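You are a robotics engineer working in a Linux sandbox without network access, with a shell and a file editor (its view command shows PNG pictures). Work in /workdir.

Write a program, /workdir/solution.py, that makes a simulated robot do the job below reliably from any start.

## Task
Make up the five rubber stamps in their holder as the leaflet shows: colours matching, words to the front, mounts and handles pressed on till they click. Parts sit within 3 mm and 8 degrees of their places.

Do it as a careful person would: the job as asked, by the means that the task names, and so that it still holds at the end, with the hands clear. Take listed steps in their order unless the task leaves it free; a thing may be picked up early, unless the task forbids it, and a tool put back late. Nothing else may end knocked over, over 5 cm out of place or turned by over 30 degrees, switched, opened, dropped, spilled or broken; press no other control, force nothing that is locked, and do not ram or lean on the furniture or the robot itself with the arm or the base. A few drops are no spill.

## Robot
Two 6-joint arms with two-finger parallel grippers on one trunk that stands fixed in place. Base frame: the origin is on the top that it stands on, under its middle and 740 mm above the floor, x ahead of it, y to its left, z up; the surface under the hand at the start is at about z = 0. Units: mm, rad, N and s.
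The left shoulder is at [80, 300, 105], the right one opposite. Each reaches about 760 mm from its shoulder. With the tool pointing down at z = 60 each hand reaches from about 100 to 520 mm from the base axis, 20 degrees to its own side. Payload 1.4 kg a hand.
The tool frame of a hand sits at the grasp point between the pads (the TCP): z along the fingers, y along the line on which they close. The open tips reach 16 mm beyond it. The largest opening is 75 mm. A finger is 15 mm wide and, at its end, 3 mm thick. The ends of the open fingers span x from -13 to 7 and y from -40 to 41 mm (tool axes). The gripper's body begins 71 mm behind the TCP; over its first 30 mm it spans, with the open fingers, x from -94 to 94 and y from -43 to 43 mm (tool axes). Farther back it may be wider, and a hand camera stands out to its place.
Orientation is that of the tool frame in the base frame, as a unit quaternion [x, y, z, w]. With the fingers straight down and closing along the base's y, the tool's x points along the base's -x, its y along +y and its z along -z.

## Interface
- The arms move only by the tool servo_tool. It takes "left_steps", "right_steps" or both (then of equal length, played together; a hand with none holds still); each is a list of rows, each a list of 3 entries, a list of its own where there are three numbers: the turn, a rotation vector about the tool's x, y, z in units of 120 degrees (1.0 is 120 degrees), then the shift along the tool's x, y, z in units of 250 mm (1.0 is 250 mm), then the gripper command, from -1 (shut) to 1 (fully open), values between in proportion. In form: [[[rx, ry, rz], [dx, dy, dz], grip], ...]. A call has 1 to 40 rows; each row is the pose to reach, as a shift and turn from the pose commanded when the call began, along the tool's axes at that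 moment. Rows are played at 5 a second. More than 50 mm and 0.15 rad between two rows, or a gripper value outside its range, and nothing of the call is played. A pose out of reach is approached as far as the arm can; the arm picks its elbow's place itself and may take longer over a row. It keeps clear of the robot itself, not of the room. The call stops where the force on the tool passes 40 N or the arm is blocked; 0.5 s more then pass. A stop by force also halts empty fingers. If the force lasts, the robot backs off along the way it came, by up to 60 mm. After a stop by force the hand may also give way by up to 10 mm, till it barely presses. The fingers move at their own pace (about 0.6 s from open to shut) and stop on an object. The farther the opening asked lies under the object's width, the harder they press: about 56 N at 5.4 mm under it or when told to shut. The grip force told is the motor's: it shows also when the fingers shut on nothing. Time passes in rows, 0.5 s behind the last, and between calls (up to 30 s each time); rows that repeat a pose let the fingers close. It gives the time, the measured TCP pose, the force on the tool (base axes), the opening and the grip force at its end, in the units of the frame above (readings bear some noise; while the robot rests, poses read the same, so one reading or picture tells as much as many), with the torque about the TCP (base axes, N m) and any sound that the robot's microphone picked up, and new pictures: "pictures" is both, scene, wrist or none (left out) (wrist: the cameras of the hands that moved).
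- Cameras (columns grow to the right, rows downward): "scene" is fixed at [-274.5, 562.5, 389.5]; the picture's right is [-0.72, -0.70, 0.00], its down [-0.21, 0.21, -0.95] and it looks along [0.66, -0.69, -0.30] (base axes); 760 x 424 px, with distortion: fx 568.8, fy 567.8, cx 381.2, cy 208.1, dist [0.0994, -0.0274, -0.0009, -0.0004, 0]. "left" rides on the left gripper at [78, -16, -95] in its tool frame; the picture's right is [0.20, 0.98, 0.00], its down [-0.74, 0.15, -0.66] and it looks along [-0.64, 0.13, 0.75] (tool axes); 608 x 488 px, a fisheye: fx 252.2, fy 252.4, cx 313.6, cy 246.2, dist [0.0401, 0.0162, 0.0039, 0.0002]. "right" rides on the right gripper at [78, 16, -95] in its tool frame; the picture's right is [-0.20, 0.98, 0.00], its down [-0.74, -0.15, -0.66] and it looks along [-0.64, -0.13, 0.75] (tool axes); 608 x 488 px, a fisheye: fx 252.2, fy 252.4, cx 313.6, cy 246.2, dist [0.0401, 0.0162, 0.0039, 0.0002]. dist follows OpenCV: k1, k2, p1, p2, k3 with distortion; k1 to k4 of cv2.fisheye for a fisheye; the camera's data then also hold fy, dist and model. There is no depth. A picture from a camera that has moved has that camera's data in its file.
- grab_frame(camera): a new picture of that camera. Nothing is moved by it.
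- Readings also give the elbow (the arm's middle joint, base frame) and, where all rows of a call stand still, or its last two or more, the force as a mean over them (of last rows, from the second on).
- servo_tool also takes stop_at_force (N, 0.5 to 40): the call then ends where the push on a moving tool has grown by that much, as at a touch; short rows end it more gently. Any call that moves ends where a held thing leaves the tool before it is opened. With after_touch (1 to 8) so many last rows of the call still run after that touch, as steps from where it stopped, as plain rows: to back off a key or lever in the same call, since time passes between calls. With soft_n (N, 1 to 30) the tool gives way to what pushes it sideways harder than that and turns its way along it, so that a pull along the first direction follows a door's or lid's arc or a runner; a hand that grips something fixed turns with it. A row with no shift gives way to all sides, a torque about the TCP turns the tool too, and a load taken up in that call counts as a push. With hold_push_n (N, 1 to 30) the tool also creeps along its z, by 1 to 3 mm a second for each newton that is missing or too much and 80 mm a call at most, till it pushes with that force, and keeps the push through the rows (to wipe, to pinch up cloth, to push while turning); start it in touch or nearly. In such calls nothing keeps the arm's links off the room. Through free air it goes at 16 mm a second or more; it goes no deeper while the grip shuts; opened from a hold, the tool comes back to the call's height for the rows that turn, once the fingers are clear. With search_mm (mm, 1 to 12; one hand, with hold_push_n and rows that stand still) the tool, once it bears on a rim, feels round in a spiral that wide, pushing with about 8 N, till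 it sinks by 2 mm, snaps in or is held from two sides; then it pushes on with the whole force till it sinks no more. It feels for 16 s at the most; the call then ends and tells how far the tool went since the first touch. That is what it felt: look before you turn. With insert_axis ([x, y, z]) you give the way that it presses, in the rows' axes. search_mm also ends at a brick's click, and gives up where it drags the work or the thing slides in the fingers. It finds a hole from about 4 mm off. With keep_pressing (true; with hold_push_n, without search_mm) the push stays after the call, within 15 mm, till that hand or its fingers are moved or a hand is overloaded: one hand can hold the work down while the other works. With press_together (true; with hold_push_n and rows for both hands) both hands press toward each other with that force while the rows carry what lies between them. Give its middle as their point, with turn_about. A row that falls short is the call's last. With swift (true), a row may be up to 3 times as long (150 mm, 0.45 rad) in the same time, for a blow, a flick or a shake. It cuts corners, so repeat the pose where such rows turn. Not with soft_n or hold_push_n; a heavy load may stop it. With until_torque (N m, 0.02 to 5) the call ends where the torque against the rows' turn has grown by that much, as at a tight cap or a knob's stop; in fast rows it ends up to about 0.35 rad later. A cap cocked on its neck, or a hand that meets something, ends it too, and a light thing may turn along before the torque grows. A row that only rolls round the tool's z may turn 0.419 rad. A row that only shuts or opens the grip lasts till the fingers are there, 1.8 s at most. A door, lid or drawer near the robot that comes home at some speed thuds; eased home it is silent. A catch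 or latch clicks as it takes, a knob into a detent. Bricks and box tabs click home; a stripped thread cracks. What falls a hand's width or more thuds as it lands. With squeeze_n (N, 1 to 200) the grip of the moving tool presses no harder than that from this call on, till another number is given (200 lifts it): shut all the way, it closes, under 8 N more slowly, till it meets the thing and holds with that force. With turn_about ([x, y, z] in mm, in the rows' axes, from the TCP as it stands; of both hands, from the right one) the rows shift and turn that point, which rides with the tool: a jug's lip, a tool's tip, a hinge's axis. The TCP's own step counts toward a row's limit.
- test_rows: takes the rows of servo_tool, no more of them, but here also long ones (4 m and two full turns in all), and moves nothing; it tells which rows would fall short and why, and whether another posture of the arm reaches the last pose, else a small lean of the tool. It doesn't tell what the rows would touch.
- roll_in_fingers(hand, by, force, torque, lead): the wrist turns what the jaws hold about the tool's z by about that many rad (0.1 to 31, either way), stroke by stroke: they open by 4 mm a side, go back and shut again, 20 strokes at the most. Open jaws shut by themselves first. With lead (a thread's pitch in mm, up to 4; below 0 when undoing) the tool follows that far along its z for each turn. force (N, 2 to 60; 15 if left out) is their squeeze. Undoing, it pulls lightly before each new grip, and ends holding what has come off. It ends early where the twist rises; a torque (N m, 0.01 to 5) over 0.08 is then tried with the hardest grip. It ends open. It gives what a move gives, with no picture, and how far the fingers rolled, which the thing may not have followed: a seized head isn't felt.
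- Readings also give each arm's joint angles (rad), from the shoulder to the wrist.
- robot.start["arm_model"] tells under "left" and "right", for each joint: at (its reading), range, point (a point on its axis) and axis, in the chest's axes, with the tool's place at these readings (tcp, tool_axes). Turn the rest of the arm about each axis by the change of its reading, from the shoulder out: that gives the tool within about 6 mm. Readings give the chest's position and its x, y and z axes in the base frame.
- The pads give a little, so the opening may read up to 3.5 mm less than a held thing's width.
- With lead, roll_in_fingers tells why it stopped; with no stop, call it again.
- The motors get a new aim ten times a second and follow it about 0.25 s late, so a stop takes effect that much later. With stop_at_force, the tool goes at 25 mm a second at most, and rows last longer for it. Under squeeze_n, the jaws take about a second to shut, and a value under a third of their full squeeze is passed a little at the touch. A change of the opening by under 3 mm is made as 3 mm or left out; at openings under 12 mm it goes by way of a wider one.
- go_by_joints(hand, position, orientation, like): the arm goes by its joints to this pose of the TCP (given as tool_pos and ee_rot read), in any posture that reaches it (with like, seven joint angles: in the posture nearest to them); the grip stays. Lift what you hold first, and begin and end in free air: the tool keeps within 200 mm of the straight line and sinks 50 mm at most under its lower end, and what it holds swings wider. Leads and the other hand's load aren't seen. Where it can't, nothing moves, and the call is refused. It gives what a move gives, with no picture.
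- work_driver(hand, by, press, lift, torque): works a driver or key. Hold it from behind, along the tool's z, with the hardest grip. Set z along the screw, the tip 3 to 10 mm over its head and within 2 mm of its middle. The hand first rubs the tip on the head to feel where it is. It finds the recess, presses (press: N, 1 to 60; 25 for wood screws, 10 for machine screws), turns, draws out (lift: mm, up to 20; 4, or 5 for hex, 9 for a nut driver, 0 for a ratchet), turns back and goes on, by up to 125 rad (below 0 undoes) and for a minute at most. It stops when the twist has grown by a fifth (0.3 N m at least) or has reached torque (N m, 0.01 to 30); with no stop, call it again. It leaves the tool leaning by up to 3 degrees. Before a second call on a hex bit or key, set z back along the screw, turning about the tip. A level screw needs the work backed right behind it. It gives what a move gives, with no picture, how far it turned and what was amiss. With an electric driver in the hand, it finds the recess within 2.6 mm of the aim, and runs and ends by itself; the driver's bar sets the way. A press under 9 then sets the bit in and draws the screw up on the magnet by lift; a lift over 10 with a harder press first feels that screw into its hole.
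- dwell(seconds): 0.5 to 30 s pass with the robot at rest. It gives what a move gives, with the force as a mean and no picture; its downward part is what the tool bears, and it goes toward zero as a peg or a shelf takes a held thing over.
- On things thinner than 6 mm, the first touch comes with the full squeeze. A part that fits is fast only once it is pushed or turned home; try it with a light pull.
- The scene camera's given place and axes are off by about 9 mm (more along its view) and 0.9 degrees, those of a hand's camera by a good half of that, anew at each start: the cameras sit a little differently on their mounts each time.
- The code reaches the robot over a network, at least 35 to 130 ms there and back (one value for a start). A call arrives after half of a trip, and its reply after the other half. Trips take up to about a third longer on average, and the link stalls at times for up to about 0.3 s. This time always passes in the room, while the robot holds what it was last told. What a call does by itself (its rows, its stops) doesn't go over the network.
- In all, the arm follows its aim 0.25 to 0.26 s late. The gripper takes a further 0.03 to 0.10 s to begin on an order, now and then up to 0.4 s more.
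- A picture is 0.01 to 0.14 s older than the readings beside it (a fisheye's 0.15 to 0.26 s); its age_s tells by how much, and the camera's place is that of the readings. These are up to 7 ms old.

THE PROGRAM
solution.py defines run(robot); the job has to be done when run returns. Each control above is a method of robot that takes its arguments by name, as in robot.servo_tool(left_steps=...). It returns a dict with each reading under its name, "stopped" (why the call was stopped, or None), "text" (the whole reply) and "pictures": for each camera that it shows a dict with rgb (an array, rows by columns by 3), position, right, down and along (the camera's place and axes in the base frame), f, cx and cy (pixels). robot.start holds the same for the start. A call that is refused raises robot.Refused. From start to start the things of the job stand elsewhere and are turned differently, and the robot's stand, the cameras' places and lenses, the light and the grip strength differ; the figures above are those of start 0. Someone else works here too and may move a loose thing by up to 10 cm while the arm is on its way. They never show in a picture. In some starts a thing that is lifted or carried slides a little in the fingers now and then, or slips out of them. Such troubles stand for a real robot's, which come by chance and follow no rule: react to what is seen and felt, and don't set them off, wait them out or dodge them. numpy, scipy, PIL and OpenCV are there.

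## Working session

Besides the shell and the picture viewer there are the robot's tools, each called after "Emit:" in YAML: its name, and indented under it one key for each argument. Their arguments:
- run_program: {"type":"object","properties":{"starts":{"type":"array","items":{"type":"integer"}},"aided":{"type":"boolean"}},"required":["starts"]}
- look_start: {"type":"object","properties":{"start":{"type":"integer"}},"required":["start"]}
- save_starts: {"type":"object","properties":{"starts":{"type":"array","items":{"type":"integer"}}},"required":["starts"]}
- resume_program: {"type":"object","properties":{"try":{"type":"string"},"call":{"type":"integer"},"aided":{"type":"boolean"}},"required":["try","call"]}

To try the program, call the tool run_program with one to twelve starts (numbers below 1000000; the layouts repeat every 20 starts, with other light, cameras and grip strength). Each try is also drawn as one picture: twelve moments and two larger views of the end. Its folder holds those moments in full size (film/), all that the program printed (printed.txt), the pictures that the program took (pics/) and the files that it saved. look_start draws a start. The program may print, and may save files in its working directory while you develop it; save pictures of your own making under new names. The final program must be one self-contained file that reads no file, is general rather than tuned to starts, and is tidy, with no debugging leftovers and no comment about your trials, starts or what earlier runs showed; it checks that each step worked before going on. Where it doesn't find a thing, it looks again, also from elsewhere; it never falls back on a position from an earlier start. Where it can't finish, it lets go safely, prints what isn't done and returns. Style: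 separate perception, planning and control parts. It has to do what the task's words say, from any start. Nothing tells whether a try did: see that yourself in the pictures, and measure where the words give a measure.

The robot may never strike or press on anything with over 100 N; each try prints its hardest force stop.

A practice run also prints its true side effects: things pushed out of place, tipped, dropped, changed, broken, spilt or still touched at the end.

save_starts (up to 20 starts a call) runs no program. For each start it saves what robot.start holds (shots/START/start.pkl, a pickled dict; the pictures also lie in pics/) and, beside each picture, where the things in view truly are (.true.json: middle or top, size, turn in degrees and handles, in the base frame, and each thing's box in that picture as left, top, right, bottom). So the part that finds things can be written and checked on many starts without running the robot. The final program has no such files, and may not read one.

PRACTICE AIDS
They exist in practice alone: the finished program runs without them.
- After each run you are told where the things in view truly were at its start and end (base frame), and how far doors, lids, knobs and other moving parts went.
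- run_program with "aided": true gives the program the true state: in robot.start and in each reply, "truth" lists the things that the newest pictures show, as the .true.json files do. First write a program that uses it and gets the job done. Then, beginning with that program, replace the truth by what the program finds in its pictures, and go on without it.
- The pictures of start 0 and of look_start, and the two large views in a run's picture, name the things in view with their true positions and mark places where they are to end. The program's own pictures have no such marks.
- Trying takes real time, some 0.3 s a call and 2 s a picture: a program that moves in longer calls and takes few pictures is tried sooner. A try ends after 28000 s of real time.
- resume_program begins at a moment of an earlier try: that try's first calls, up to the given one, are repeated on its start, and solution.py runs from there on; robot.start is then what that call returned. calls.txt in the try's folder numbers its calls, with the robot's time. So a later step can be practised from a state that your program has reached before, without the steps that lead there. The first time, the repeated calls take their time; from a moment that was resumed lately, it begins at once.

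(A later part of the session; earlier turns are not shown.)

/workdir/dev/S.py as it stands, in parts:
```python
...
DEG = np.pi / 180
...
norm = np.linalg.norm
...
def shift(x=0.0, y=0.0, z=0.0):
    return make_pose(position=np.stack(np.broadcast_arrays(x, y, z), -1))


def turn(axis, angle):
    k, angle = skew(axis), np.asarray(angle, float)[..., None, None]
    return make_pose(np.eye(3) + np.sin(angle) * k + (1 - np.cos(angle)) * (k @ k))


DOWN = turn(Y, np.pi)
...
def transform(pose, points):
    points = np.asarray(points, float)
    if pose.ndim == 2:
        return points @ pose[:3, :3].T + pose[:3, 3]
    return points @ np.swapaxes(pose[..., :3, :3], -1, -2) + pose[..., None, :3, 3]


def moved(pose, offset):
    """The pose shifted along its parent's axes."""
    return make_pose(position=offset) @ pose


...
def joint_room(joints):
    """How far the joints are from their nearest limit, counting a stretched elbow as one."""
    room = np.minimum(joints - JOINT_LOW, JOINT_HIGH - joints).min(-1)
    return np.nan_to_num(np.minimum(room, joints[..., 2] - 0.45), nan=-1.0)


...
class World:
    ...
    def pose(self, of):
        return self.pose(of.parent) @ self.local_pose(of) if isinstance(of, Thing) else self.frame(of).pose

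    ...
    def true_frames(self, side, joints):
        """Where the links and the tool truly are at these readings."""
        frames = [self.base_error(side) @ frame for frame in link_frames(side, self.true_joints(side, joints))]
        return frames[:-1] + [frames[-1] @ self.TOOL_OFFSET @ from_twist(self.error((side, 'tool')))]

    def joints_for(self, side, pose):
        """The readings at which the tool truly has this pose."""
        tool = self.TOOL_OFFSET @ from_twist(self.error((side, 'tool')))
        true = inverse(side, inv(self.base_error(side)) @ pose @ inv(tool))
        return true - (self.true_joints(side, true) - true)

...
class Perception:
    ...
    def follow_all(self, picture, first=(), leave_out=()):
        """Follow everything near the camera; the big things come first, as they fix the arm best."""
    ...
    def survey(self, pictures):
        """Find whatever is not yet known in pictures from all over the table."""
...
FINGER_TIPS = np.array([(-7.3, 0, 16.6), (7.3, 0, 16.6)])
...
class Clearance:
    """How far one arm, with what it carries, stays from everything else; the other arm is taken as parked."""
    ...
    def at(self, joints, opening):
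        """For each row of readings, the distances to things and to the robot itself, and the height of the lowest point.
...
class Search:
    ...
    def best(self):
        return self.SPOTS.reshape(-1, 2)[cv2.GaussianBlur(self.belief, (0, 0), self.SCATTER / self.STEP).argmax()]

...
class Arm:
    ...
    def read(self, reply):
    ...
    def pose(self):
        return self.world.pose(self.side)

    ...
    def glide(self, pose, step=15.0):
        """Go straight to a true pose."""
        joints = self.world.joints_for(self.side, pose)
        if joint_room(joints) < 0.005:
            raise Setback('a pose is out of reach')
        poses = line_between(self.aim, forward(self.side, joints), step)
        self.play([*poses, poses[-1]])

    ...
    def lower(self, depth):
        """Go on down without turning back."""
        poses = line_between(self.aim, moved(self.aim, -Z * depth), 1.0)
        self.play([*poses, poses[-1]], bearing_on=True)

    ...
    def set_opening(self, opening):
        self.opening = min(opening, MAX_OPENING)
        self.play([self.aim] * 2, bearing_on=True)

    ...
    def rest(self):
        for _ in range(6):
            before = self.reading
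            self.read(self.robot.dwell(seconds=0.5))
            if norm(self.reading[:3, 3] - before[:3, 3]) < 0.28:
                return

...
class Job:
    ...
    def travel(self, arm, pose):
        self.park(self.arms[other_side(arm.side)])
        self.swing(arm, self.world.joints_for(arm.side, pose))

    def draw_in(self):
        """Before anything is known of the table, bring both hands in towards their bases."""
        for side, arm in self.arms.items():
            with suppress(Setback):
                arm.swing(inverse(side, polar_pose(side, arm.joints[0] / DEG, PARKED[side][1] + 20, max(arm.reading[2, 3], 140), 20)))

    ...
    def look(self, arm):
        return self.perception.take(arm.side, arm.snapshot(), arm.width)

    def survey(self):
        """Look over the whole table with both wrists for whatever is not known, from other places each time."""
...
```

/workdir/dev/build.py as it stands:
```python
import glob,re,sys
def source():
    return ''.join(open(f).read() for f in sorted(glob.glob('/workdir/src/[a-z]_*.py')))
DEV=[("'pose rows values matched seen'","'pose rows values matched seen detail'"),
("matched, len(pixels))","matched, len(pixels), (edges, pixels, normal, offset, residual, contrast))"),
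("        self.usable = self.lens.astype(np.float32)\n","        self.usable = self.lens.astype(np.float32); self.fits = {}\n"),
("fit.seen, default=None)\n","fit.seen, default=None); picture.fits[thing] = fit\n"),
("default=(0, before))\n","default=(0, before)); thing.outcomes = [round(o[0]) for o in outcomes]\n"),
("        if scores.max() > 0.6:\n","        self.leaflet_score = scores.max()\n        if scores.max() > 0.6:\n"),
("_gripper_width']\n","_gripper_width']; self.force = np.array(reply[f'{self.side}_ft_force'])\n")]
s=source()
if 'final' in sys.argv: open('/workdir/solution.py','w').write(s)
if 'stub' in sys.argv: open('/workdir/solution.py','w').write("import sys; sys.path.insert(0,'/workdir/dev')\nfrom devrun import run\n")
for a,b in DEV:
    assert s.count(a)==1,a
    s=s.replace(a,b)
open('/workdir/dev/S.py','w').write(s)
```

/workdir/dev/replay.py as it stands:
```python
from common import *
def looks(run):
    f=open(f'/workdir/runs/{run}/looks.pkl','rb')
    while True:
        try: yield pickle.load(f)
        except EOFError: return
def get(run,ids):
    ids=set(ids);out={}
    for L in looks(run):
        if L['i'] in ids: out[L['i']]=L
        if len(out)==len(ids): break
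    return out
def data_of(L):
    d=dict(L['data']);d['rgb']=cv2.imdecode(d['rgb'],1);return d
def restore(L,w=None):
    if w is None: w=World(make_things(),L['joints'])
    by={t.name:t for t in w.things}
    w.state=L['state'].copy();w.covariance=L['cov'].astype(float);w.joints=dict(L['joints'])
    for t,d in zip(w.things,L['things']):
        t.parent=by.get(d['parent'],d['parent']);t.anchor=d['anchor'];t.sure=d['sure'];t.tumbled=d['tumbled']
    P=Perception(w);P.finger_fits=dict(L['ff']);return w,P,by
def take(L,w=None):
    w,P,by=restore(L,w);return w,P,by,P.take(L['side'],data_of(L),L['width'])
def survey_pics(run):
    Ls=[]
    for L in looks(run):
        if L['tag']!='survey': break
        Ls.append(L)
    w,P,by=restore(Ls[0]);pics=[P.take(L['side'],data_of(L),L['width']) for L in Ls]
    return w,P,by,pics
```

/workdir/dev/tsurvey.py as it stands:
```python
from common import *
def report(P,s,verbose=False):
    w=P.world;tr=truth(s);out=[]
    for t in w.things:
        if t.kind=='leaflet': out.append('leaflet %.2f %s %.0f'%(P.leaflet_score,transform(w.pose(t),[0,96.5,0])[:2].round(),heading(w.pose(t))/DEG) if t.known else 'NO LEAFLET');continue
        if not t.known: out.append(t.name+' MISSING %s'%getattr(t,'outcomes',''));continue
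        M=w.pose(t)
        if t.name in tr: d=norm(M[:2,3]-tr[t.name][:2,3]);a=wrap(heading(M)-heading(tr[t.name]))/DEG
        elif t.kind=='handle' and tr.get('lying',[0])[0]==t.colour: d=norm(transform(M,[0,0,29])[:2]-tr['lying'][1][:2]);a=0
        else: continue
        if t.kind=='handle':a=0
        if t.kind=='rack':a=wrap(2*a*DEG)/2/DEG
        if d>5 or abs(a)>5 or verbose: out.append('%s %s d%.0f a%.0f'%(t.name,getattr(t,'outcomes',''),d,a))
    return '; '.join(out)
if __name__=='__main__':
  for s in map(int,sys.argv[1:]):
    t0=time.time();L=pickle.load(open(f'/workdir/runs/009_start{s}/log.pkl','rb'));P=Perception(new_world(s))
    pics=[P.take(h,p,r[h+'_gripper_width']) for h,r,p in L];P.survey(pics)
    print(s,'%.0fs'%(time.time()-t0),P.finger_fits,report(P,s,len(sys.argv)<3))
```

```bash
cd /workdir/dev; OMP_NUM_THREADS=1 python zoom.py 027_start87 105 106; ls ../runs/027_start87 | grep -v '^v' | head; ls ../runs/027_start87/film
```

```text
calls.txt
film
film.png
log.txt
looks.pkl
pics
printed.txt
solution.py
00_0s.png
01_49s.png
02_135s.png
03_217s.png
04_345s.png
05_538s.png
06_871s.png
07_1076s.png
08_1328s.png
09_1641s.png
10_2018s.png
11_2439s.png
```

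View /workdir/pics/m.png

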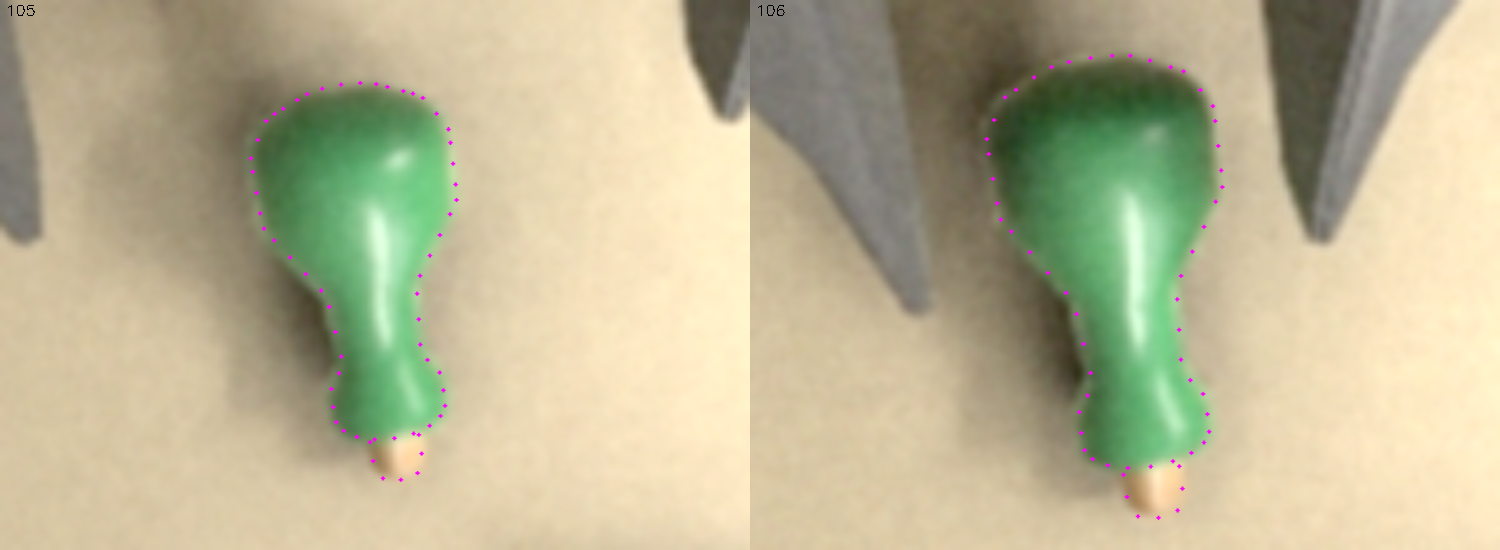

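```bash
cd /workdir; sed -n 623,645p runs/027_start87/calls.txt | cut -c1-300; grep -n "green handle" -A8 runs/026_start67/log.txt | head -30 | cut -c1-220; grep -h "grip .* lean [34]" -A1 runs/02[4-7]*/log.txt | grep -v '^--' | paste - - | cut -c1-200 | awk '{print}' | head -60
```

```text
623 1016.2 s grab_frame
624 1018.9 s servo_tool
625 1020.8 s servo_tool
626 1021.9 s dwell
627 1022.0 s grab_frame
628 1023.5 s servo_tool
629 1026.3 s servo_tool
630 1027.5 s dwell
631 1027.6 s grab_frame
632 1030.7 s servo_tool
633 1034.9 s servo_tool
634 1036.1 s dwell
635 1037.7 s servo_tool
636 1038.8 s dwell
637 1040.5 s servo_tool
638 1041.6 s dwell
639 1043.2 s servo_tool
640 1044.3 s dwell
641 1046.0 s servo_tool
642 1048.4 s servo_tool
643 1049.6 s servo_tool
644 1050.9 s servo_tool
645 1053.8 s servo_tool
278:== green handle call 623 t 0 real 769
279-  look 100 r view<look_closely hg:54/59 R:55/62 L:13/19
280:  located green handle [ 396.2 -408.2   11.9] tilt 81 head -144 False [220, 220, 216, 221]
281-  look 101 r pick H:32/37 hg:26/35 R:93/101 L:14/22 my:35/36 mw:31/33 hr:22/42 hw:27/31
282-  grip right [ 382. -419.   22.] lean 44 w 26.6 hold [-6.8  0.  52.1] room 0.81
283-  down 3.4>3.4 0.7>0.7 0.6>0.6
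284-  look 102 r grip hg:29/34 H:35/36 R:63/65 hr:12/23 hw:31/41
285-  gripped 25.1 inhand [-0.7  0.3 -0.5  0.2 -0.   0.1]
286-  look 103 r check_hold<check_hold hg:12/12 H:61/75 R:103/107 L:18/19 mb:18/27 mr:42/45 hb:52/58 hr:38/49 hy:30/31 hw:33/54
287-    before [-14.2   0.2  39.4   0.3  -0.2   0. ] after [-14.8   0.6  39.3   0.6  -0.2  -0.2] inhand [-0.9  0.3 -0.3  0.3 -0.2  0.1] w 25.1
288-  look 104 r check_hold<check_hold hg:14/14 H:77/91 R:98/101 L:15/15 mb:18/22 mr:39/52 hb:47/54 hr:35/47 hy:19/19 hw:30/49
  grip left [152. 220.  22.] lean 30 w 50.0 hold [ 0.  -5.5 22. ] room 0.32	  down 3.9>3.9 1.0>1.0 0.0>0.0
  grip left [  10. -153.   24.] lean 30 w 36.0 hold [-5.5 -0.  23.7] room 0.85	  down 4.7>4.7 1.6>1.5 -0.3>-0.4
  grip left [ 167. -128.   22.] lean 44 w 26.6 hold [-6.7 -0.  52. ] room 0.88	  down 3.5>3.4 1.7>1.7 0.6>0.5
  grip right [438. -10.  22.] lean 37 w 26.6 hold [-7.5  0.  51.5] room 1.18	  down 2.9>2.9 0.9>1.0 0.9>0.9 -1.0>-1.0
  grip right [ 168. -186.   23.] lean 30 w 26.6 hold [-8.   0.  50.9] room 0.41	  down 3.9>3.8 1.3>1.3 0.1>0.1
  grip right [ 382. -419.   22.] lean 44 w 26.6 hold [-6.8  0.  52.1] room 0.81	  down 3.4>3.4 0.7>0.7 0.6>0.6
  grip right [ 527. -466.   23.] lean 30 w 26.0 hold [ 5.5  0.  22.8] room 0.30	  down 1.3>1.3 1.2>1.1 -0.1>-0.2
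  grip left [610. 144.  22.] lean 37 w 40.0 hold [-0.  19.2 21.7] room 0.55	  down 2.9>2.8 0.2>0.1
  grip right [ 639. -282.   23.] lean 30 w 32.0 hold [-14.2  -0.   22.8] room 0.35	  down 5.3>5.3 -0.2>-0.2
  grip left [140. 238.  22.] lean 30 w 34.0 hold [-0.  10.8 22. ] room 0.33	  down 1.9>1.9 0.8>0.8 0.7>0.7 0.7>0.9
  grip right [ 617. -166.   22.] lean 37 w 26.0 hold [-6.6  0.  22.5] room 0.44	  down 5.1>5.1 0.3>0.3
  grip right [ 676. -290.   22.] lean 44 w 50.0 hold [  0.  -18.8  21.8] room 0.26	  down 4.6>4.6 1.3>1.3 1.1>1.1 1.0>1.0
  grip right [195. -43.  48.] lean 30 w 56.0 hold [ 0.1 14.9 10.7] room 0.83	  down 3.2>3.2 1.2>1.1 -0.1>-0.1
  grip right [197. -67.  24.] lean 44 w 26.6 hold [-8.5  0.  52.2] room 0.44	  down 4.0>4.0 0.9>0.9 0.4>0.4
  grip right [161. -89.  24.] lean 44 w 26.6 hold [-4.2  0.1 51.6] room 0.39	  down 6.9>6.9 6.7>6.8 6.4>6.4 5.8>5.8
  grip right [158. -89.  23.] lean 44 w 26.6 hold [-4.  -0.  51.7] room 0.37	  look 136 r grip hr:0/59 H:24/28 mb:32/37
  grip left [ 111. -113.   22.] lean 37 w 26.6 hold [-7.5  0.  51.5] room 0.47	  down 2.8>2.8 1.6>1.5 0.6>0.5
  grip left [ 169. -186.   22.] lean 38 w 26.6 hold [-7.1 -0.  51.5] room 0.87	  down 3.0>2.9 2.5>2.5 0.9>0.9 0.8>0.8
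  grip right [ 382. -420.   22.] lean 44 w 26.6 hold [-6.8 -0.  52.1] room 0.27	  down 5.6>5.6 5.4>5.4 5.2>5.3 5.9>5.9
  grip right [ 382. -420.   22.] lean 44 w 26.6 hold [-7.3  0.  52.1] room 0.27	  down 5.2>5.2 5.1>5.1 4.9>5.0 4.8>4.9
  grip right [ 382. -420.   22.] lean 44 w 26.6 hold [-7.7  0.  52.1] room 0.27	  down 5.3>5.3 5.3>5.3 5.2>5.3 6.0>6.0
  grip right [ 382. -420.   22.] lean 44 w 26.6 hold [-7.   0.  52.1] room 0.28	  down 5.6>5.6 5.6>5.6 5.5>5.5 5.6>5.6
  grip right [198. -28.  22.] lean 44 w 26.6 hold [-6.7  0.  52.1] room 0.47	   call 853 servo_tool None ["right hand out of reach, approached as far as the arm can: row 5 (row 5: the arm would meet t
  grip right [165. -79.  22.] lean 37 w 26.6 hold [-7.5  0.  51.5] room 0.52	  down 4.3>4.3 2.2>2.2 1.7>1.7 0.9>0.9
  grip right [ 381. -418.   22.] lean 44 w 26.6 hold [-7.2  0.  52.1] room 0.28	  down 5.7>5.7 5.6>5.6 5.6>5.6 5.7>5.8
  grip right [ 381. -418.   22.] lean 44 w 26.6 hold [-7.5  0.  52.1] room 0.27	  down 5.7>5.7 5.5>5.5 5.5>5.5 5.5>5.6
  grip right [ 381. -418.   22.] lean 44 w 26.6 hold [-7.6  0.  52.2] room 0.27	  down 5.6>5.6 5.4>5.4 5.3>5.3 6.0>6.0
  grip right [ 381. -419.   22.] lean 44 w 26.6 hold [-7.4  0.  52.1] room 0.28	  down 5.4>5.4 5.2>5.2 5.1>5.1 5.1>5.2
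  grip right [ 381. -419.   22.] lean 44 w 26.6 hold [-7.5  0.  52.1] room 0.27	  down 5.2>5.2 4.9>5.0 4.9>5.0 5.5>5.6
  grip right [ 381. -419.   22.] lean 44 w 26.6 hold [-7.3  0.  52.1] room 0.28	  down 6.1>6.1 6.0>6.1 6.2>6.2 6.7>6.7
  grip right [ 381. -419.   22.] lean 44 w 26.6 hold [-7.1  0.  52.1] room 0.27	  down 5.9>5.9 5.7>5.7 5.7>5.7 5.8>5.8
  grip right [ 381. -419.   22.] lean 44 w 26.6 hold [-7.5  0.  52.1] room 0.27	  down 5.9>5.9 5.6>5.7 5.7>5.7 5.7>5.7
  grip right [ 381. -419.   22.] lean 44 w 26.6 hold [-7.2  0.  52.1] room 0.27	  down 5.2>5.3 5.1>5.2 5.0>5.0 5.2>5.5
  grip right [ 381. -419.   22.] lean 44 w 26.6 hold [-7.3  0.  52.1] room 0.28	  down 5.9>5.9 5.7>5.7 5.5>5.6 6.0>6.0
  grip right [ 381. -419.   22.] lean 44 w 26.6 hold [-7.6  0.  52.1] room 0.28	  down 5.8>5.8 5.7>5.7 5.8>6.0 6.0>6.1
  grip right [ 381. -419.   22.] lean 44 w 26.6 hold [-7.1  0.  52.1] room 0.28	  down 5.7>5.8 5.6>5.6 5.8>5.9 6.3>6.6
  grip right [ 306. -276.   44.] lean 44 w 26.0 hold [  0.2  -0.1 -12.8] room 0.51	  down 5.5>5.5 5.0>4.9 4.2>4.2 4.0>4.0
  grip right [ 306. -274.   45.] lean 44 w 26.0 hold [ -0.1   0.  -12.7] room 0.50	  down 5.0>5.0 4.5>4.5 3.9>3.9 3.9>3.9
  grip right [ 305. -273.   44.] lean 44 w 26.0 hold [  0.1  -0.1 -12.7] room 0.51	  down 4.7>4.7 4.2>4.2 3.4>3.6 3.5>3.5
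  grip right [ 302. -264.   45.] lean 44 w 26.0 hold [  7.6   0.1 -12.7] room 0.48	  down 7.6>7.5 7.6>7.6 7.6>7.7 8.0>8.1
  grip right [ 304. -271.   44.] lean 44 w 26.0 hold [  0.2  -0.  -12.8] room 0.51	  down 5.9>5.9 4.9>4.9 4.3>4.4 4.2>4.2
  grip right [ 304. -270.   45.] lean 44 w 26.0 hold [ -0.1  -0.  -12.7] room 0.50	  down 5.1>5.1 4.8>4.8 4.1>4.1 3.9>3.9
  grip right [ 304. -270.   44.] lean 44 w 26.0 hold [ -0.1   0.  -12.7] room 0.50	  down 5.3>5.3 4.9>4.9 4.5>4.5 4.3>4.3
  grip right [ 552. -530.   22.] lean 37 w 56.0 hold [-0.   6.5 -4.5] room 0.77	  down 2.6>2.5 0.2>0.0
  grip right [ 298. -271.   44.] lean 37 w 44.0 hold [  0.   -6.6 -11.6] room 0.47	  down 2.6>2.5 1.3>1.2 -0.3>-0.3
  grip right [ 174. -205.   25.] lean 30 w 26.6 hold [-9.3 -0.  53.6] room 0.46	  down 2.8>2.9 0.9>0.8 0.6>0.6
  grip right [ 161. -169.   23.] lean 37 w 26.6 hold [-7.5  0.  51.5] room 0.42	  down 5.2>5.2 1.0>1.0 -0.4>-0.4
  grip left [152. 218.  22.] lean 30 w 50.0 hold [-0.  -5.5 22. ] room 0.32	  down 4.0>4.0 0.8>0.7
  grip left [  14. -158.   24.] lean 30 w 36.0 hold [-5.5 -0.  23.7] room 0.85	  down 3.6>3.5 0.1>0.2
  grip right [ 355. -231.   49.] lean 44 w 34.0 hold [-0.  -7.5 -3.9] room 0.60	  down 3.1>3.1 0.3>0.3
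  grip right [ 201. -221.   22.] lean 44 w 34.0 hold [ 0.  -7.9 -3.7] room 0.28	  down 5.0>5.0 4.8>4.8 4.8>4.8 5.0>5.1
  grip right [ 201. -222.   22.] lean 44 w 34.0 hold [ 0.  -7.6 -3.8] room 0.28	  down 5.6>5.6 5.4>5.4 5.2>5.2 5.1>5.1
  grip right [ 202. -222.   22.] lean 44 w 34.0 hold [ 0.  -7.6 -3.8] room 0.28	  down 5.4>5.4 5.3>5.3 5.1>5.1 5.1>5.1
  grip right [ 203. -222.   22.] lean 44 w 34.0 hold [ 0.  -7.8 -3.7] room 0.28	  down 6.2>6.2 6.0>6.0 5.5>5.6 5.6>5.6
  grip right [ 203. -222.   22.] lean 44 w 34.0 hold [ 0.  -7.6 -3.8] room 0.28	  down 5.5>5.6 5.4>5.4 5.5>5.5 5.8>5.8
  grip right [ 203. -222.   22.] lean 44 w 34.0 hold [ 0.  -7.8 -3.7] room 0.28	  down 5.5>5.5 6.0>6.0 6.0>6.2 6.0>6.0
  grip right [162. 123.  22.] lean 44 w 26.6 hold [-6.7 -0.  52. ] room 0.97	  down 3.5>3.5 1.6>1.6 0.5>0.4
  grip right [ 203. -223.   21.] lean 44 w 34.0 hold [ 0.   7.7 -3.7] room 0.28	  down 6.5>6.5 6.5>6.5 6.7>6.7 6.5>6.5
  grip right [ 203. -223.   21.] lean 44 w 34.0 hold [ 0.   7.7 -3.8] room 0.28	  down 5.4>5.4 5.3>5.3 5.1>5.1 5.6>5.6
  grip right [ 202. -223.   21.] lean 44 w 34.0 hold [ 0.   7.7 -3.8] room 0.28	  down 6.3>6.3 6.1>6.1 6.2>6.2 6.1>6.1
```

View /workdir/runs/027_start87/film.png

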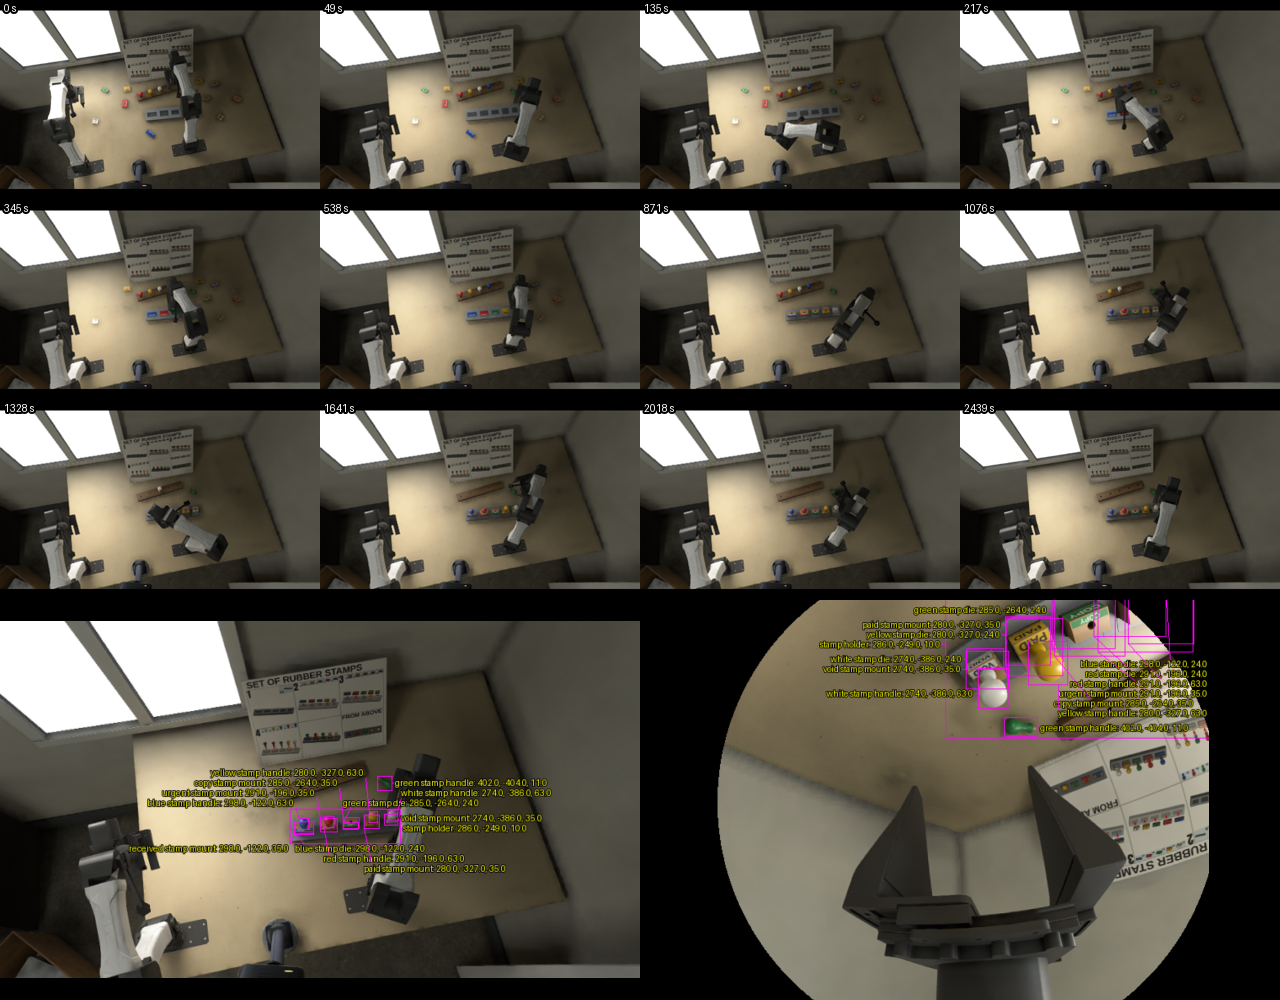

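```bash
cd /workdir/dev; cat replay.py; sed -n 1,200p devrun.py | grep -n "looks\|def \|pickle" | head -40
```

```text
from common import *
def looks(run):
    f=open(f'/workdir/runs/{run}/looks.pkl','rb')
    while True:
        try: yield pickle.load(f)
        except EOFError: return
def get(run,ids):
    ids=set(ids);out={}
    for L in looks(run):
        if L['i'] in ids: out[L['i']]=L
        if len(out)==len(ids): break
    return out
def data_of(L):
    d=dict(L['data']);d['rgb']=cv2.imdecode(d['rgb'],1);return d
def restore(L,w=None):
    if w is None: w=World(make_things(),L['joints'])
    by={t.name:t for t in w.things}
    w.state=L['state'].copy();w.covariance=L['cov'].astype(float);w.joints=dict(L['joints'])
    for t,d in zip(w.things,L['things']):
        t.parent=by.get(d['parent'],d['parent']);t.anchor=d['anchor'];t.sure=d['sure'];t.tumbled=d['tumbled']
    P=Perception(w);P.finger_fits=dict(L['ff']);return w,P,by
def take(L,w=None):
    w,P,by=restore(L,w);return w,P,by,P.take(L['side'],data_of(L),L['width'])
def survey_pics(run):
    Ls=[]
    for L in looks(run):
        if L['tag']!='survey': break
        Ls.append(L)
    w,P,by=restore(Ls[0]);pics=[P.take(L['side'],data_of(L),L['width']) for L in Ls]
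    return w,P,by,pics
1:"""Runs S.Job with logging: log.txt (steps), looks.pkl (pictures + world before each), vNNN.jpg."""
6:def run(robot):
7:    start=int(os.getcwd().split('start')[-1].split('_')[0]);f=open('log.txt','w');lk=open('looks.pkl','wb');T0=time.time();n=[0,0];last=[None]
8:    def log(*a): print(*a,file=f,flush=True)
12:        def __getattr__(s,k):
13:            def call(**a):
20:    def flush():
26:        def look(s,arm):
29:            pickle.dump(dict(i=n[0],call=n[1],tag=tag,side=arm.side,data={k:(cv2.imencode('.png',v)[1] if k=='rgb' else v) for k,v in d.items()},width=arm.width,state=sv[0],cov=sv[1].astype('f4'),joints=sv[2],ff=dict(s.perception.finger_fits),part=getattr(s,'cur',None),
32:        def survey(s,*a):
34:        def advance(s,part):
38:        def grip(s,arm,part,hold,width):
41:        def inh(s,part): return (to_twist(s.h@s.world.local_pose(part))/[1,1,1,DEG,DEG,DEG]).round(1)
42:        def rel(s):
44:        def check_hold(s,arm,part,onto=None,*a):
49:        def seat(s,arm,part,onto,goal):
51:        def let_go(s,arm,part,onto,pose,rise):
53:        def drop(s,arm,part,mode):
61:        def pick(s,part):
63:        def locate(s,thing):
65:        def inspect(s):
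67:        def check_seated(s,picture,part):
72:    def he2(*a): r=he(*a);flush();log('    entered',r);return r
75:        def wrap_(arm=arm,play=arm.play,cd=arm.come_down_to,rest=arm.rest):
76:            def c(pose,start):
78:                def r(): z=arm.pose()[2,3]-pose[2,3];rest();zs.append('%.1f>%.1f'%(z,arm.pose()[2,3]-pose[2,3]))
83:            def p(poses,bearing_on=False):
91:    finally: flush();log('END cpu %.0f rss %d'%(time.process_time(),resource.getrusage(0).ru_maxrss//1000),'real %.0f calls %d looks %d'%(time.time()-T0,n[1],n[0]));print('real %.0f calls %d looks %d'%(time.time()-T0,n[1],n[0]))
```

```bash
cd /workdir/dev; cat > t73.py <<'E'
from replay import *
import glob,re,os
for d in sorted(glob.glob('/workdir/runs/02[4-7]_*')):
    run=os.path.basename(d);L=open(d+'/log.txt').read().split('\n');want={}
    for i,l in enumerate(L):
        m=re.match(r'  grip (\w+) \[(.*?)\] lean (\d+)',l)
        if m and int(m[3])>=30 and L[i+1].startswith('  down'):
            k=re.match(r'  look (\d+) ',L[i+2])
            if k: want[int(k[1])]=(m,L[i+1],'SETBACK' in L[i+3] and 'round' in L[i+3])
    if not want or not os.path.exists(d+'/looks.pkl'): continue
    G=get(run,want);seen=set()
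    for i,(m,down,bad) in want.items():
        w,P,by=restore(G[i]);T=w.pose(m[1]);key=(tuple((T[:3,3]/25).round()),bad)
        if key in seen: continue
        seen.add(key)
        tgt=np.array(m[2].split(),float)
        fr=w.true_frames(m[1],w.joints[m[1]])
        print(run,i,m[1][0],tgt,'lean',m[3],'xz %.2f'%T[2,0],'yz %.2f'%T[2,1],'BAD' if bad else 'ok ',down.split('>')[-1],'q',w.joints[m[1]].round(2))
E
OMP_NUM_THREADS=1 python t73.py
```

```text
024_start53 21 l [152. 220.  22.] lean 30 xz 0.50 yz 0.01 ok  0.0 q [-0.98  0.18  2.23  1.26  1.38  0.18]
024_start53 36 l [  10. -153.   24.] lean 30 xz -0.51 yz 0.00 ok  -0.4 q [-1.73  0.5   1.55  0.67  1.2  -0.69]
024_start54 92 l [ 167. -128.   22.] lean 44 xz -0.69 yz -0.00 ok  0.5 q [-1.53  0.34  1.86  0.35  0.92 -0.8 ]
024_start57 95 r [438. -10.  22.] lean 37 xz -0.61 yz -0.00 ok  -1.0 q [ 0.59  0.46  1.67  0.39  1.21 -0.49]Traceback (most recent call last):
  File "/workdir/dev/t73.py", line 4, in <module>
    run=os.path.basename(d);L=open(d+'/log.txt').read().split('\n');want={}
                              ~~~~^^^^^^^^^^^^^^
FileNotFoundError: [Errno 2] No such file or directory: '/workdir/runs/025_start60/log.txt'
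```

```bash
cd /workdir/dev; sed -i "s#runs/02\[4-7\]_\*#runs/02[2-467]_*#" t73.py; OMP_NUM_THREADS=1 python t73.py 2>&1 | tail -50
```

```text
Traceback (most recent call last):
  File "/workdir/dev/t73.py", line 4, in <module>
    run=os.path.basename(d);L=open(d+'/log.txt').read().split('\n');want={}
                              ~~~~^^^^^^^^^^^^^^
FileNotFoundError: [Errno 2] No such file or directory: '/workdir/runs/022_start0/log.txt'
```

```bash
cd /workdir/dev; sed -i "s#    run=os.path.basename(d);#    if not os.path.exists(d+'/log.txt'): continue\n    run=os.path.basename(d);#" t73.py; OMP_NUM_THREADS=1 python t73.py 2>&1 | tail -50
```

```text
024_start53 21 l [152. 220.  22.] lean 30 xz 0.50 yz 0.01 ok  0.0 q [-0.98  0.18  2.23  1.26  1.38  0.18]
024_start53 36 l [  10. -153.   24.] lean 30 xz -0.51 yz 0.00 ok  -0.4 q [-1.73  0.5   1.55  0.67  1.2  -0.69]
024_start54 92 l [ 167. -128.   22.] lean 44 xz -0.69 yz -0.00 ok  0.5 q [-1.53  0.34  1.86  0.35  0.92 -0.8 ]
024_start57 95 r [438. -10.  22.] lean 37 xz -0.61 yz -0.00 ok  -1.0 q [ 0.59  0.46  1.67  0.39  1.21 -0.49]
026_start65 128 r [ 168. -186.   23.] lean 30 xz -0.50 yz -0.00 ok  0.1 q [ 1.12 -0.43  2.52  1.09  2.07  1.64]
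026_start67 102 r [ 382. -419.   22.] lean 44 xz -0.70 yz -0.00 ok  0.6 q [-0.58  0.15  2.13  0.54  0.84 -1.1 ]
026_start68 48 r [ 527. -466.   23.] lean 30 xz 0.50 yz -0.01 ok  -0.2 q [-0.56  0.97  0.95  1.28  1.05  1.59]
026_start70 39 l [610. 144.  22.] lean 37 xz -0.61 yz -0.00 ok  0.1 q [-0.3   0.91  0.96  0.7   1.43 -0.27]
026_start72 55 r [ 639. -282.   23.] lean 30 xz -0.49 yz -0.00 ok  -0.2 q [0.06 1.02 0.72 0.89 1.73 0.27]
027_start75 47 l [140. 238.  22.] lean 30 xz 0.49 yz -0.00 ok  0.9 q [-0.55  0.14  2.29  1.26  1.63 -0.08]
027_start75 56 r [ 617. -166.   22.] lean 37 xz -0.60 yz -0.01 ok  0.3 q [0.3  0.97 0.83 0.83 1.95 0.51]
027_start75 66 r [ 676. -290.   22.] lean 44 xz -0.69 yz 0.01 ok  1.0 q [-0.04  1.11  0.65  0.76  1.21 -0.45]
027_start83 24 r [195. -43.  48.] lean 30 xz -0.49 yz -0.01 ok  -0.1 q [ 1.19 -0.09  2.19  0.71  1.93  0.85]
027_start84 135 r [197. -67.  24.] lean 44 xz -0.69 yz -0.00 ok  0.4 q [ 1.25 -0.31  2.58  0.23  2.07  0.53]
027_start86 132 r [161. -89.  24.] lean 44 xz 0.69 yz -0.00 BAD 5.8 q [ 0.53 -0.1   2.64  0.56  0.81  1.56]
027_start86 143 l [ 111. -113.   22.] lean 37 xz -0.61 yz -0.01 ok  0.5 q [-1.57  0.53  1.51  1.09  0.99 -1.57]
027_start86 181 l [ 169. -186.   22.] lean 38 xz -0.62 yz 0.00 ok  0.8 q [-1.43  0.62  1.41  0.7   1.11 -0.87]
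027_start87 106 r [ 382. -420.   22.] lean 44 xz 0.69 yz 0.00 BAD 5.9 q [-0.78  0.25  2.26  0.47  0.79  1.8 ]
027_start89 36 r [ 306. -276.   44.] lean 44 xz 0.69 yz -0.01 BAD 4.0 q [ 0.68  0.25  2.17  1.07  2.29 -1.09]
027_start89 82 r [ 552. -530.   22.] lean 37 xz -0.61 yz 0.00 ok  0.0 q [-0.48  0.77  1.21  0.59  1.31 -0.39]
027_start89 145 r [ 298. -271.   44.] lean 37 xz -0.61 yz -0.00 ok  -0.3 q [ 0.04 -0.46  2.55  0.45  1.41 -0.23]
027_start89 175 r [ 174. -205.   25.] lean 30 xz 0.49 yz -0.01 ok  0.6 q [ 1.25 -0.01  2.4   1.13  1.96 -0.81]
027_start89 187 r [ 161. -169.   23.] lean 37 xz -0.60 yz -0.01 ok  -0.4 q [ 0.46 -0.37  2.52  1.06  0.93 -1.64]
027_start93 26 l [152. 218.  22.] lean 30 xz 0.49 yz 0.01 ok  0.7 q [-0.98  0.19  2.22  1.26  1.37  0.17]
027_start93 41 l [  14. -158.   24.] lean 30 xz -0.50 yz -0.00 ok  0.2 q [-1.74  0.5   1.56  0.67  1.2  -0.7 ]
027_start93 110 r [ 355. -231.   49.] lean 44 xz -0.70 yz -0.00 ok  0.3 q [ 0.02 -0.22  2.41  0.36  1.03 -0.64]
027_start93 114 r [ 201. -221.   22.] lean 44 xz 0.69 yz -0.00 BAD 5.1 q [-0.01  0.39  2.14  1.31  1.16  0.41]
027_start93 150 r [162. 123.  22.] lean 44 xz -0.70 yz 0.01 ok  0.4 q [1.38 0.25 2.05 0.09 1.75 0.22]
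```

```bash
cd /workdir; cat solution.py; cp solution.py dev/stub_keep.py; cat > solution.py <<'E'
import sys
sys.path.insert(0,'/workdir/dev')
from S import *
def run(robot):
    J=Job(robot);J.draw_in();J.survey();w=J.world
    side='left';arm=J.arms[side]
    rng=np.random.default_rng(0)
    for lean,roll,op in [(30,0,40),(37,0,40),(44,0,40),(51,0,40),(58,0,40),(65,0,40),(44,0,8),(44,0,75),(51,0,8),(51,0,75),(44,15,8),(44,15,75),(44,-15,8),(44,-15,75),(-44,0,40),(-51,0,40),(-58,0,40),(-65,0,40)]:
        cl=Clearance(w,side);best=None
        for _ in range(400):
            x,y,h=rng.uniform(200,450),rng.uniform(150,330),rng.uniform(0,360)
            T=shift(x,y,0)@turn(Z,h*DEG)@turn(X,roll*DEG)@turn(Y,lean*DEG)@DOWN
            q=w.joints_for(side,moved(T,Z*np.c_[[10,70]]))
            room=joint_room(q).min()
            if room<0.12: continue
            g,own,low=cl.at(q,op)
            if g.min()<35 or own.min()<8: continue
            c=norm([x-330,y-250])-100*min(room,0.4)
            if best is None or c<best[0]: best=(c,T)
        if best is None: print(lean,roll,op,'no pose');continue
        T=best[1]
        try:
            J.travel(arm,moved(T,Z*80));arm.set_opening(op);J.perception.follow_all(J.look(arm),[t for t in w.things if t.known and t.sure])
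            out=[];z=60
            arm.glide(moved(T,Z*z))
            while z>5:
                z-=4;arm.lower(4);arm.rest();p=arm.pose()[2,3];out.append(p)
                if len(out)>3 and out[-3]-out[-1]<1.5: break
            P=arm.pose();low=cl.at(arm.joints[None],op)[2][0]
            print(lean,roll,op,'xz %.3f yz %.3f'%(P[2,0],P[2,1]),'z',np.round(out[-4:],1),'model lowest %.1f'%low,'tips %.1f'%transform(P,FINGER_TIPS)[:,2].min(),T[:2,3].round())
            arm.glide(moved(T,Z*80))
        except Setback as e:
            print(lean,roll,op,e)
            with suppress(Setback): arm.glide(moved(arm.pose(),Z*50))
E
python - <<'E'
import pickle,json,glob
for s in (7,):
    import os
    print(os.path.exists(f'/workdir/shots/{s}'))
E
grep -n "^ *7\b" lay.txt | head -3; sed -n 1,40p lay.txt | cut -c1-200 | head -30
```

```text
import sys; sys.path.insert(0,'/workdir/dev')
from devrun import run
True
--- 0 16 [398.0, 296.5, 109.6] [397.6, -297.2, 118.0] [0.0, 0.3, 105.2] [-274.5  562.5  389.5]
   blue stamp die [309.0, 81.0, 8.0] [56.0, 26.0, 16.0] -158.0 0 
   green stamp die [417.0, 156.0, 8.0] [44.0, 26.0, 16.0] 70.0 0 
   red stamp die [294.0, 266.0, 8.0] [50.0, 32.0, 16.0] -77.0 0 
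   white stamp die [166.0, 36.0, 8.0] [34.0, 30.0, 16.0] 140.0 0 
   yellow stamp die [530.0, 87.0, 8.0] [40.0, 36.0, 16.0] 134.0 0 
   blue stamp handle [434.0, -303.0, 35.0] [27.0, 27.0, 58.0] -98.0 0 
   green stamp handle [425.0, -364.0, 35.0] [27.0, 27.0, 58.0] -98.0 0 
   red stamp handle [458.0, -19.0, 11.0] [27.0, 27.0, 58.0] 113.0 81 
   white stamp handle [442.0, -241.0, 35.0] [27.0, 27.0, 58.0] -98.0 0 
   yellow stamp handle [450.0, -180.0, 35.0] [27.0, 27.0, 58.0] -98.0 0 
   stamp holder [271.0, -198.0, 10.0] [335.0, 70.0, 21.0] -79.0 0 
   copy stamp mount [334.0, -483.0, 9.0] [44.0, 26.0, 18.0] 118.0 0 
   paid stamp mount [396.0, -439.0, 9.0] [40.0, 36.0, 18.0] -102.0 0 
   received stamp mount [480.0, -498.0, 9.0] [56.0, 26.0, 18.0] -151.0 0 
   urgent stamp mount [452.0, -612.0, 9.0] [50.0, 32.0, 18.0] -113.0 0 
   void stamp mount [216.0, -471.0, 9.0] [34.0, 30.0, 18.0] -68.0 0 
--- 1 16 [295.3, 244.1, 145.4] [398.9, -296.8, 117.0] [0.0, 0.0, 104.9] [-451.4  310.3  333.7]
   blue stamp die [71.0, 161.0, 8.0] [56.0, 26.0, 16.0] 164.0 0 
   green stamp die [360.0, 64.0, 8.0] [44.0, 26.0, 16.0] 122.0 0 
   red stamp die [153.0, -158.0, 8.0] [50.0, 32.0, 16.0] 45.0 0 
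   white stamp die [291.0, 213.0, 8.0] [34.0, 30.0, 16.0] 5.0 0 
   yellow stamp die [185.0, 75.0, 8.0] [40.0, 36.0, 16.0] 139.0 0 
   blue stamp handle [406.0, -77.0, 35.0] [27.0, 27.0, 58.0] -46.0 0 
   green stamp handle [449.0, -121.0, 35.0] [27.0, 27.0, 58.0] -46.0 0 
   red stamp handle [277.0, 57.0, 35.0] [27.0, 27.0, 58.0] -46.0 0 
   white stamp handle [363.0, -32.0, 35.0] [27.0, 27.0, 58.0] -46.0 0 
   yellow stamp handle [320.0, 12.0, 35.0] [27.0, 27.0, 58.0] -46.0 0 
   stamp holder [278.0, -125.0, 10.0] [335.0, 70.0, 21.0] -44.0 0 
   copy stamp mount [479.0, -391.0, 9.0] [44.0, 26.0, 18.0] -16.0 0 
```

```bash
cd /workdir; sed -i 's/rng.uniform(150,330)/rng.uniform(120,260)/; s/y-250/y-190/' solution.py; grep -A16 "^--- 7 " lay.txt | cut -c1-100; python dev/build.py
```

```text
--- 7 16 [397.6, 296.8, 109.8] [396.9, -297.1, 118.2] [-0.0, -0.0, 104.9] [ -40.1 -337.3 1074.9]
   blue stamp die [185.0, -91.0, 8.0] [56.0, 26.0, 16.0] 41.0 0 
   green stamp die [516.0, 142.0, 8.0] [44.0, 26.0, 16.0] -132.0 0 
   red stamp die [404.0, 32.0, 8.0] [50.0, 32.0, 16.0] -14.0 0 
   white stamp die [325.0, 221.0, 8.0] [34.0, 30.0, 16.0] 72.0 0 
   yellow stamp die [497.0, 4.0, 8.0] [40.0, 36.0, 16.0] -93.0 0 
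   blue stamp handle [451.0, -260.0, 35.0] [27.0, 27.0, 58.0] -83.0 0 
   green stamp handle [402.0, -404.0, 11.0] [27.0, 27.0, 58.0] -9.0 81 
   red stamp handle [428.0, -75.0, 35.0] [27.0, 27.0, 58.0] -83.0 0 
   white stamp handle [444.0, -198.0, 35.0] [27.0, 27.0, 58.0] -83.0 0 
   yellow stamp handle [436.0, -137.0, 35.0] [27.0, 27.0, 58.0] -83.0 0 
   stamp holder [286.0, -249.0, 10.0] [335.0, 70.0, 21.0] -95.0 0 
   copy stamp mount [337.0, -478.0, 9.0] [44.0, 26.0, 18.0] -87.0 0 
   paid stamp mount [464.0, -462.0, 9.0] [40.0, 36.0, 18.0] -95.0 0 
   received stamp mount [422.0, -554.0, 9.0] [56.0, 26.0, 18.0] -82.0 0 
   urgent stamp mount [297.0, -663.0, 9.0] [50.0, 32.0, 18.0] -124.0 0 
   void stamp mount [204.0, -527.0, 9.0] [34.0, 30.0, 18.0] -51.0 0 
```

Emit:
run_program:
  starts: [7]

```text
start 7: the program ran to its end; ended at 710 s after 505 calls; force stops 0; side effects: none; picture: runs/028_start7/film.png
truly, at the start (base frame, mm): stamp holder middle [286.0, -249.0, 10.0], turned -95.0 degrees; blue stamp die middle [185.0, -91.0, 8.0], turned 41.0 degrees; red stamp die middle [404.0, 32.0, 8.0], turned -14.0 degrees; green stamp die middle [516.0, 142.0, 8.0], turned -132.0 degrees; yellow stamp die middle [497.0, 4.0, 8.0], turned -93.0 degrees; white stamp die middle [325.0, 221.0, 8.0], turned 72.0 degrees; received stamp mount middle [422.0, -554.0, 9.0], turned -82.0 degrees; blue stamp handle middle [451.0, -260.0, 35.0], turned -83.0 degrees; urgent stamp mount middle [297.0, -663.0, 9.0], turned -124.0 degrees; red stamp handle middle [428.0, -75.0, 35.0], turned -83.0 degrees; copy stamp mount middle [337.0, -478.0, 9.0], turned -87.0 degrees; green stamp handle middle [402.0, -404.0, 11.0], turned -9.0 degrees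; paid stamp mount middle [464.0, -462.0, 9.0], turned -95.0 degrees; yellow stamp handle middle [436.0, -137.0, 35.0], turned -83.0 degrees; void stamp mount middle [204.0, -527.0, 9.0], turned -51.0 degrees; white stamp handle middle [444.0, -198.0, 35.0], turned -83.0 degrees
truly, at the end (base frame, mm): stamp holder middle [286.0, -249.0, 10.0], turned -95.0 degrees; blue stamp die middle [185.0, -91.0, 8.0], turned 41.0 degrees; red stamp die middle [404.0, 32.0, 8.0], turned -14.0 degrees; green stamp die middle [516.0, 142.0, 8.0], turned -132.0 degrees; yellow stamp die middle [497.0, 4.0, 8.0], turned -93.0 degrees; white stamp die middle [325.0, 221.0, 8.0], turned 72.0 degrees; received stamp mount middle [422.0, -554.0, 9.0], turned -82.0 degrees; blue stamp handle middle [451.0, -260.0, 35.0], turned -83.0 degrees; urgent stamp mount middle [297.0, -663.0, 9.0], turned -124.0 degrees; red stamp handle middle [428.0, -75.0, 35.0], turned -83.0 degrees; copy stamp mount middle [337.0, -478.0, 9.0], turned -87.0 degrees; green stamp handle middle [402.0, -404.0, 11.0], turned -9.0 degrees; paid stamp mount middle [464.0, -462.0, 9.0], turned -95.0 degrees; yellow stamp handle middle [436.0, -137.0, 35.0], turned -83.0 degrees; void stamp mount middle [204.0, -527.0, 9.0], turned -51.0 degrees; white stamp handle middle [444.0, -198.0, 35.0], turned -83.0 degrees
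30 0 40 xz 0.509 yz 0.003 z [21.5 18.6 18.2 18. ] model lowest 1.8 tips 0.0 [341. 137.]
37 0 40 xz 0.616 yz 0.008 z [19.2 17.5 17.1 16.9] model lowest 0.9 tips -0.6 [349. 135.]
44 0 40 xz 0.693 yz -0.004 z [33.5 28.8 28.1 27.8] model lowest 12.3 tips 10.8 [300. 140.]
51 0 40 xz 0.778 yz 0.004 z [45.2 41.9 41.6 41.3] model lowest 17.9 tips 25.2 [261. 172.]
58 0 40 xz 0.855 yz -0.002 z [57.3 52.6 51.9 52.9] model lowest 14.0 tips 38.0 [325. 124.]
65 0 40 xz 0.924 yz -0.009 z [64.5 64.6 65.7 66.3] model lowest -1.5 tips 53.2 [260. 179.]
44 0 8 xz 0.692 yz 0.014 z [32.3 28.6 27.8 27.5] model lowest 11.9 tips 10.5 [370. 169.]
44 0 75 xz 0.699 yz -0.002 z [32.8 29.2 28.7 28.7] model lowest 13.2 tips 11.7 [274. 175.]
51 0 8 xz 0.779 yz 0.007 z [43.8 40.7 40.4 40.1] model lowest 16.5 tips 24.0 [354. 139.]
51 0 75 xz 0.781 yz -0.006 z [45.  41.9 41.3 41.1] model lowest 17.0 tips 25.0 [247. 187.]
44 15 8 xz 0.667 yz 0.259 z [36.7 33.1 32.8 32.7] model lowest 16.3 tips 16.2 [287. 161.]
44 15 75 xz 0.671 yz 0.258 z [46.7 43.1 42.7 41.9] model lowest 16.9 tips 25.4 [290. 149.]
44 -15 8 xz 0.675 yz -0.259 z [34.2 33.1 32.6 32.5] model lowest 14.9 tips 16.1 [393. 187.]
44 -15 75 xz 0.677 yz -0.257 z [44.8 42.8 42.5 42.7] model lowest 17.9 tips 26.3 [272. 199.]
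-44 0 40 xz -0.700 yz -0.009 z [21.8 17.6 17.3 17.1] model lowest 1.5 tips 0.2 [351. 137.]
-51 0 40 xz -0.784 yz -0.001 z [21.9 16.9 16.4 16.1] model lowest -12.1 tips 0.0 [321. 134.]
-58 0 40 xz -0.850 yz -0.010 z [33.3 30.8 30.5 30.1] model lowest -13.4 tips 15.2 [373. 134.]
-65 0 40 xz -0.907 yz -0.003 z [50.4 48.2 48.1 47.9] model lowest -11.4 tips 34.3 [321. 124.]
```

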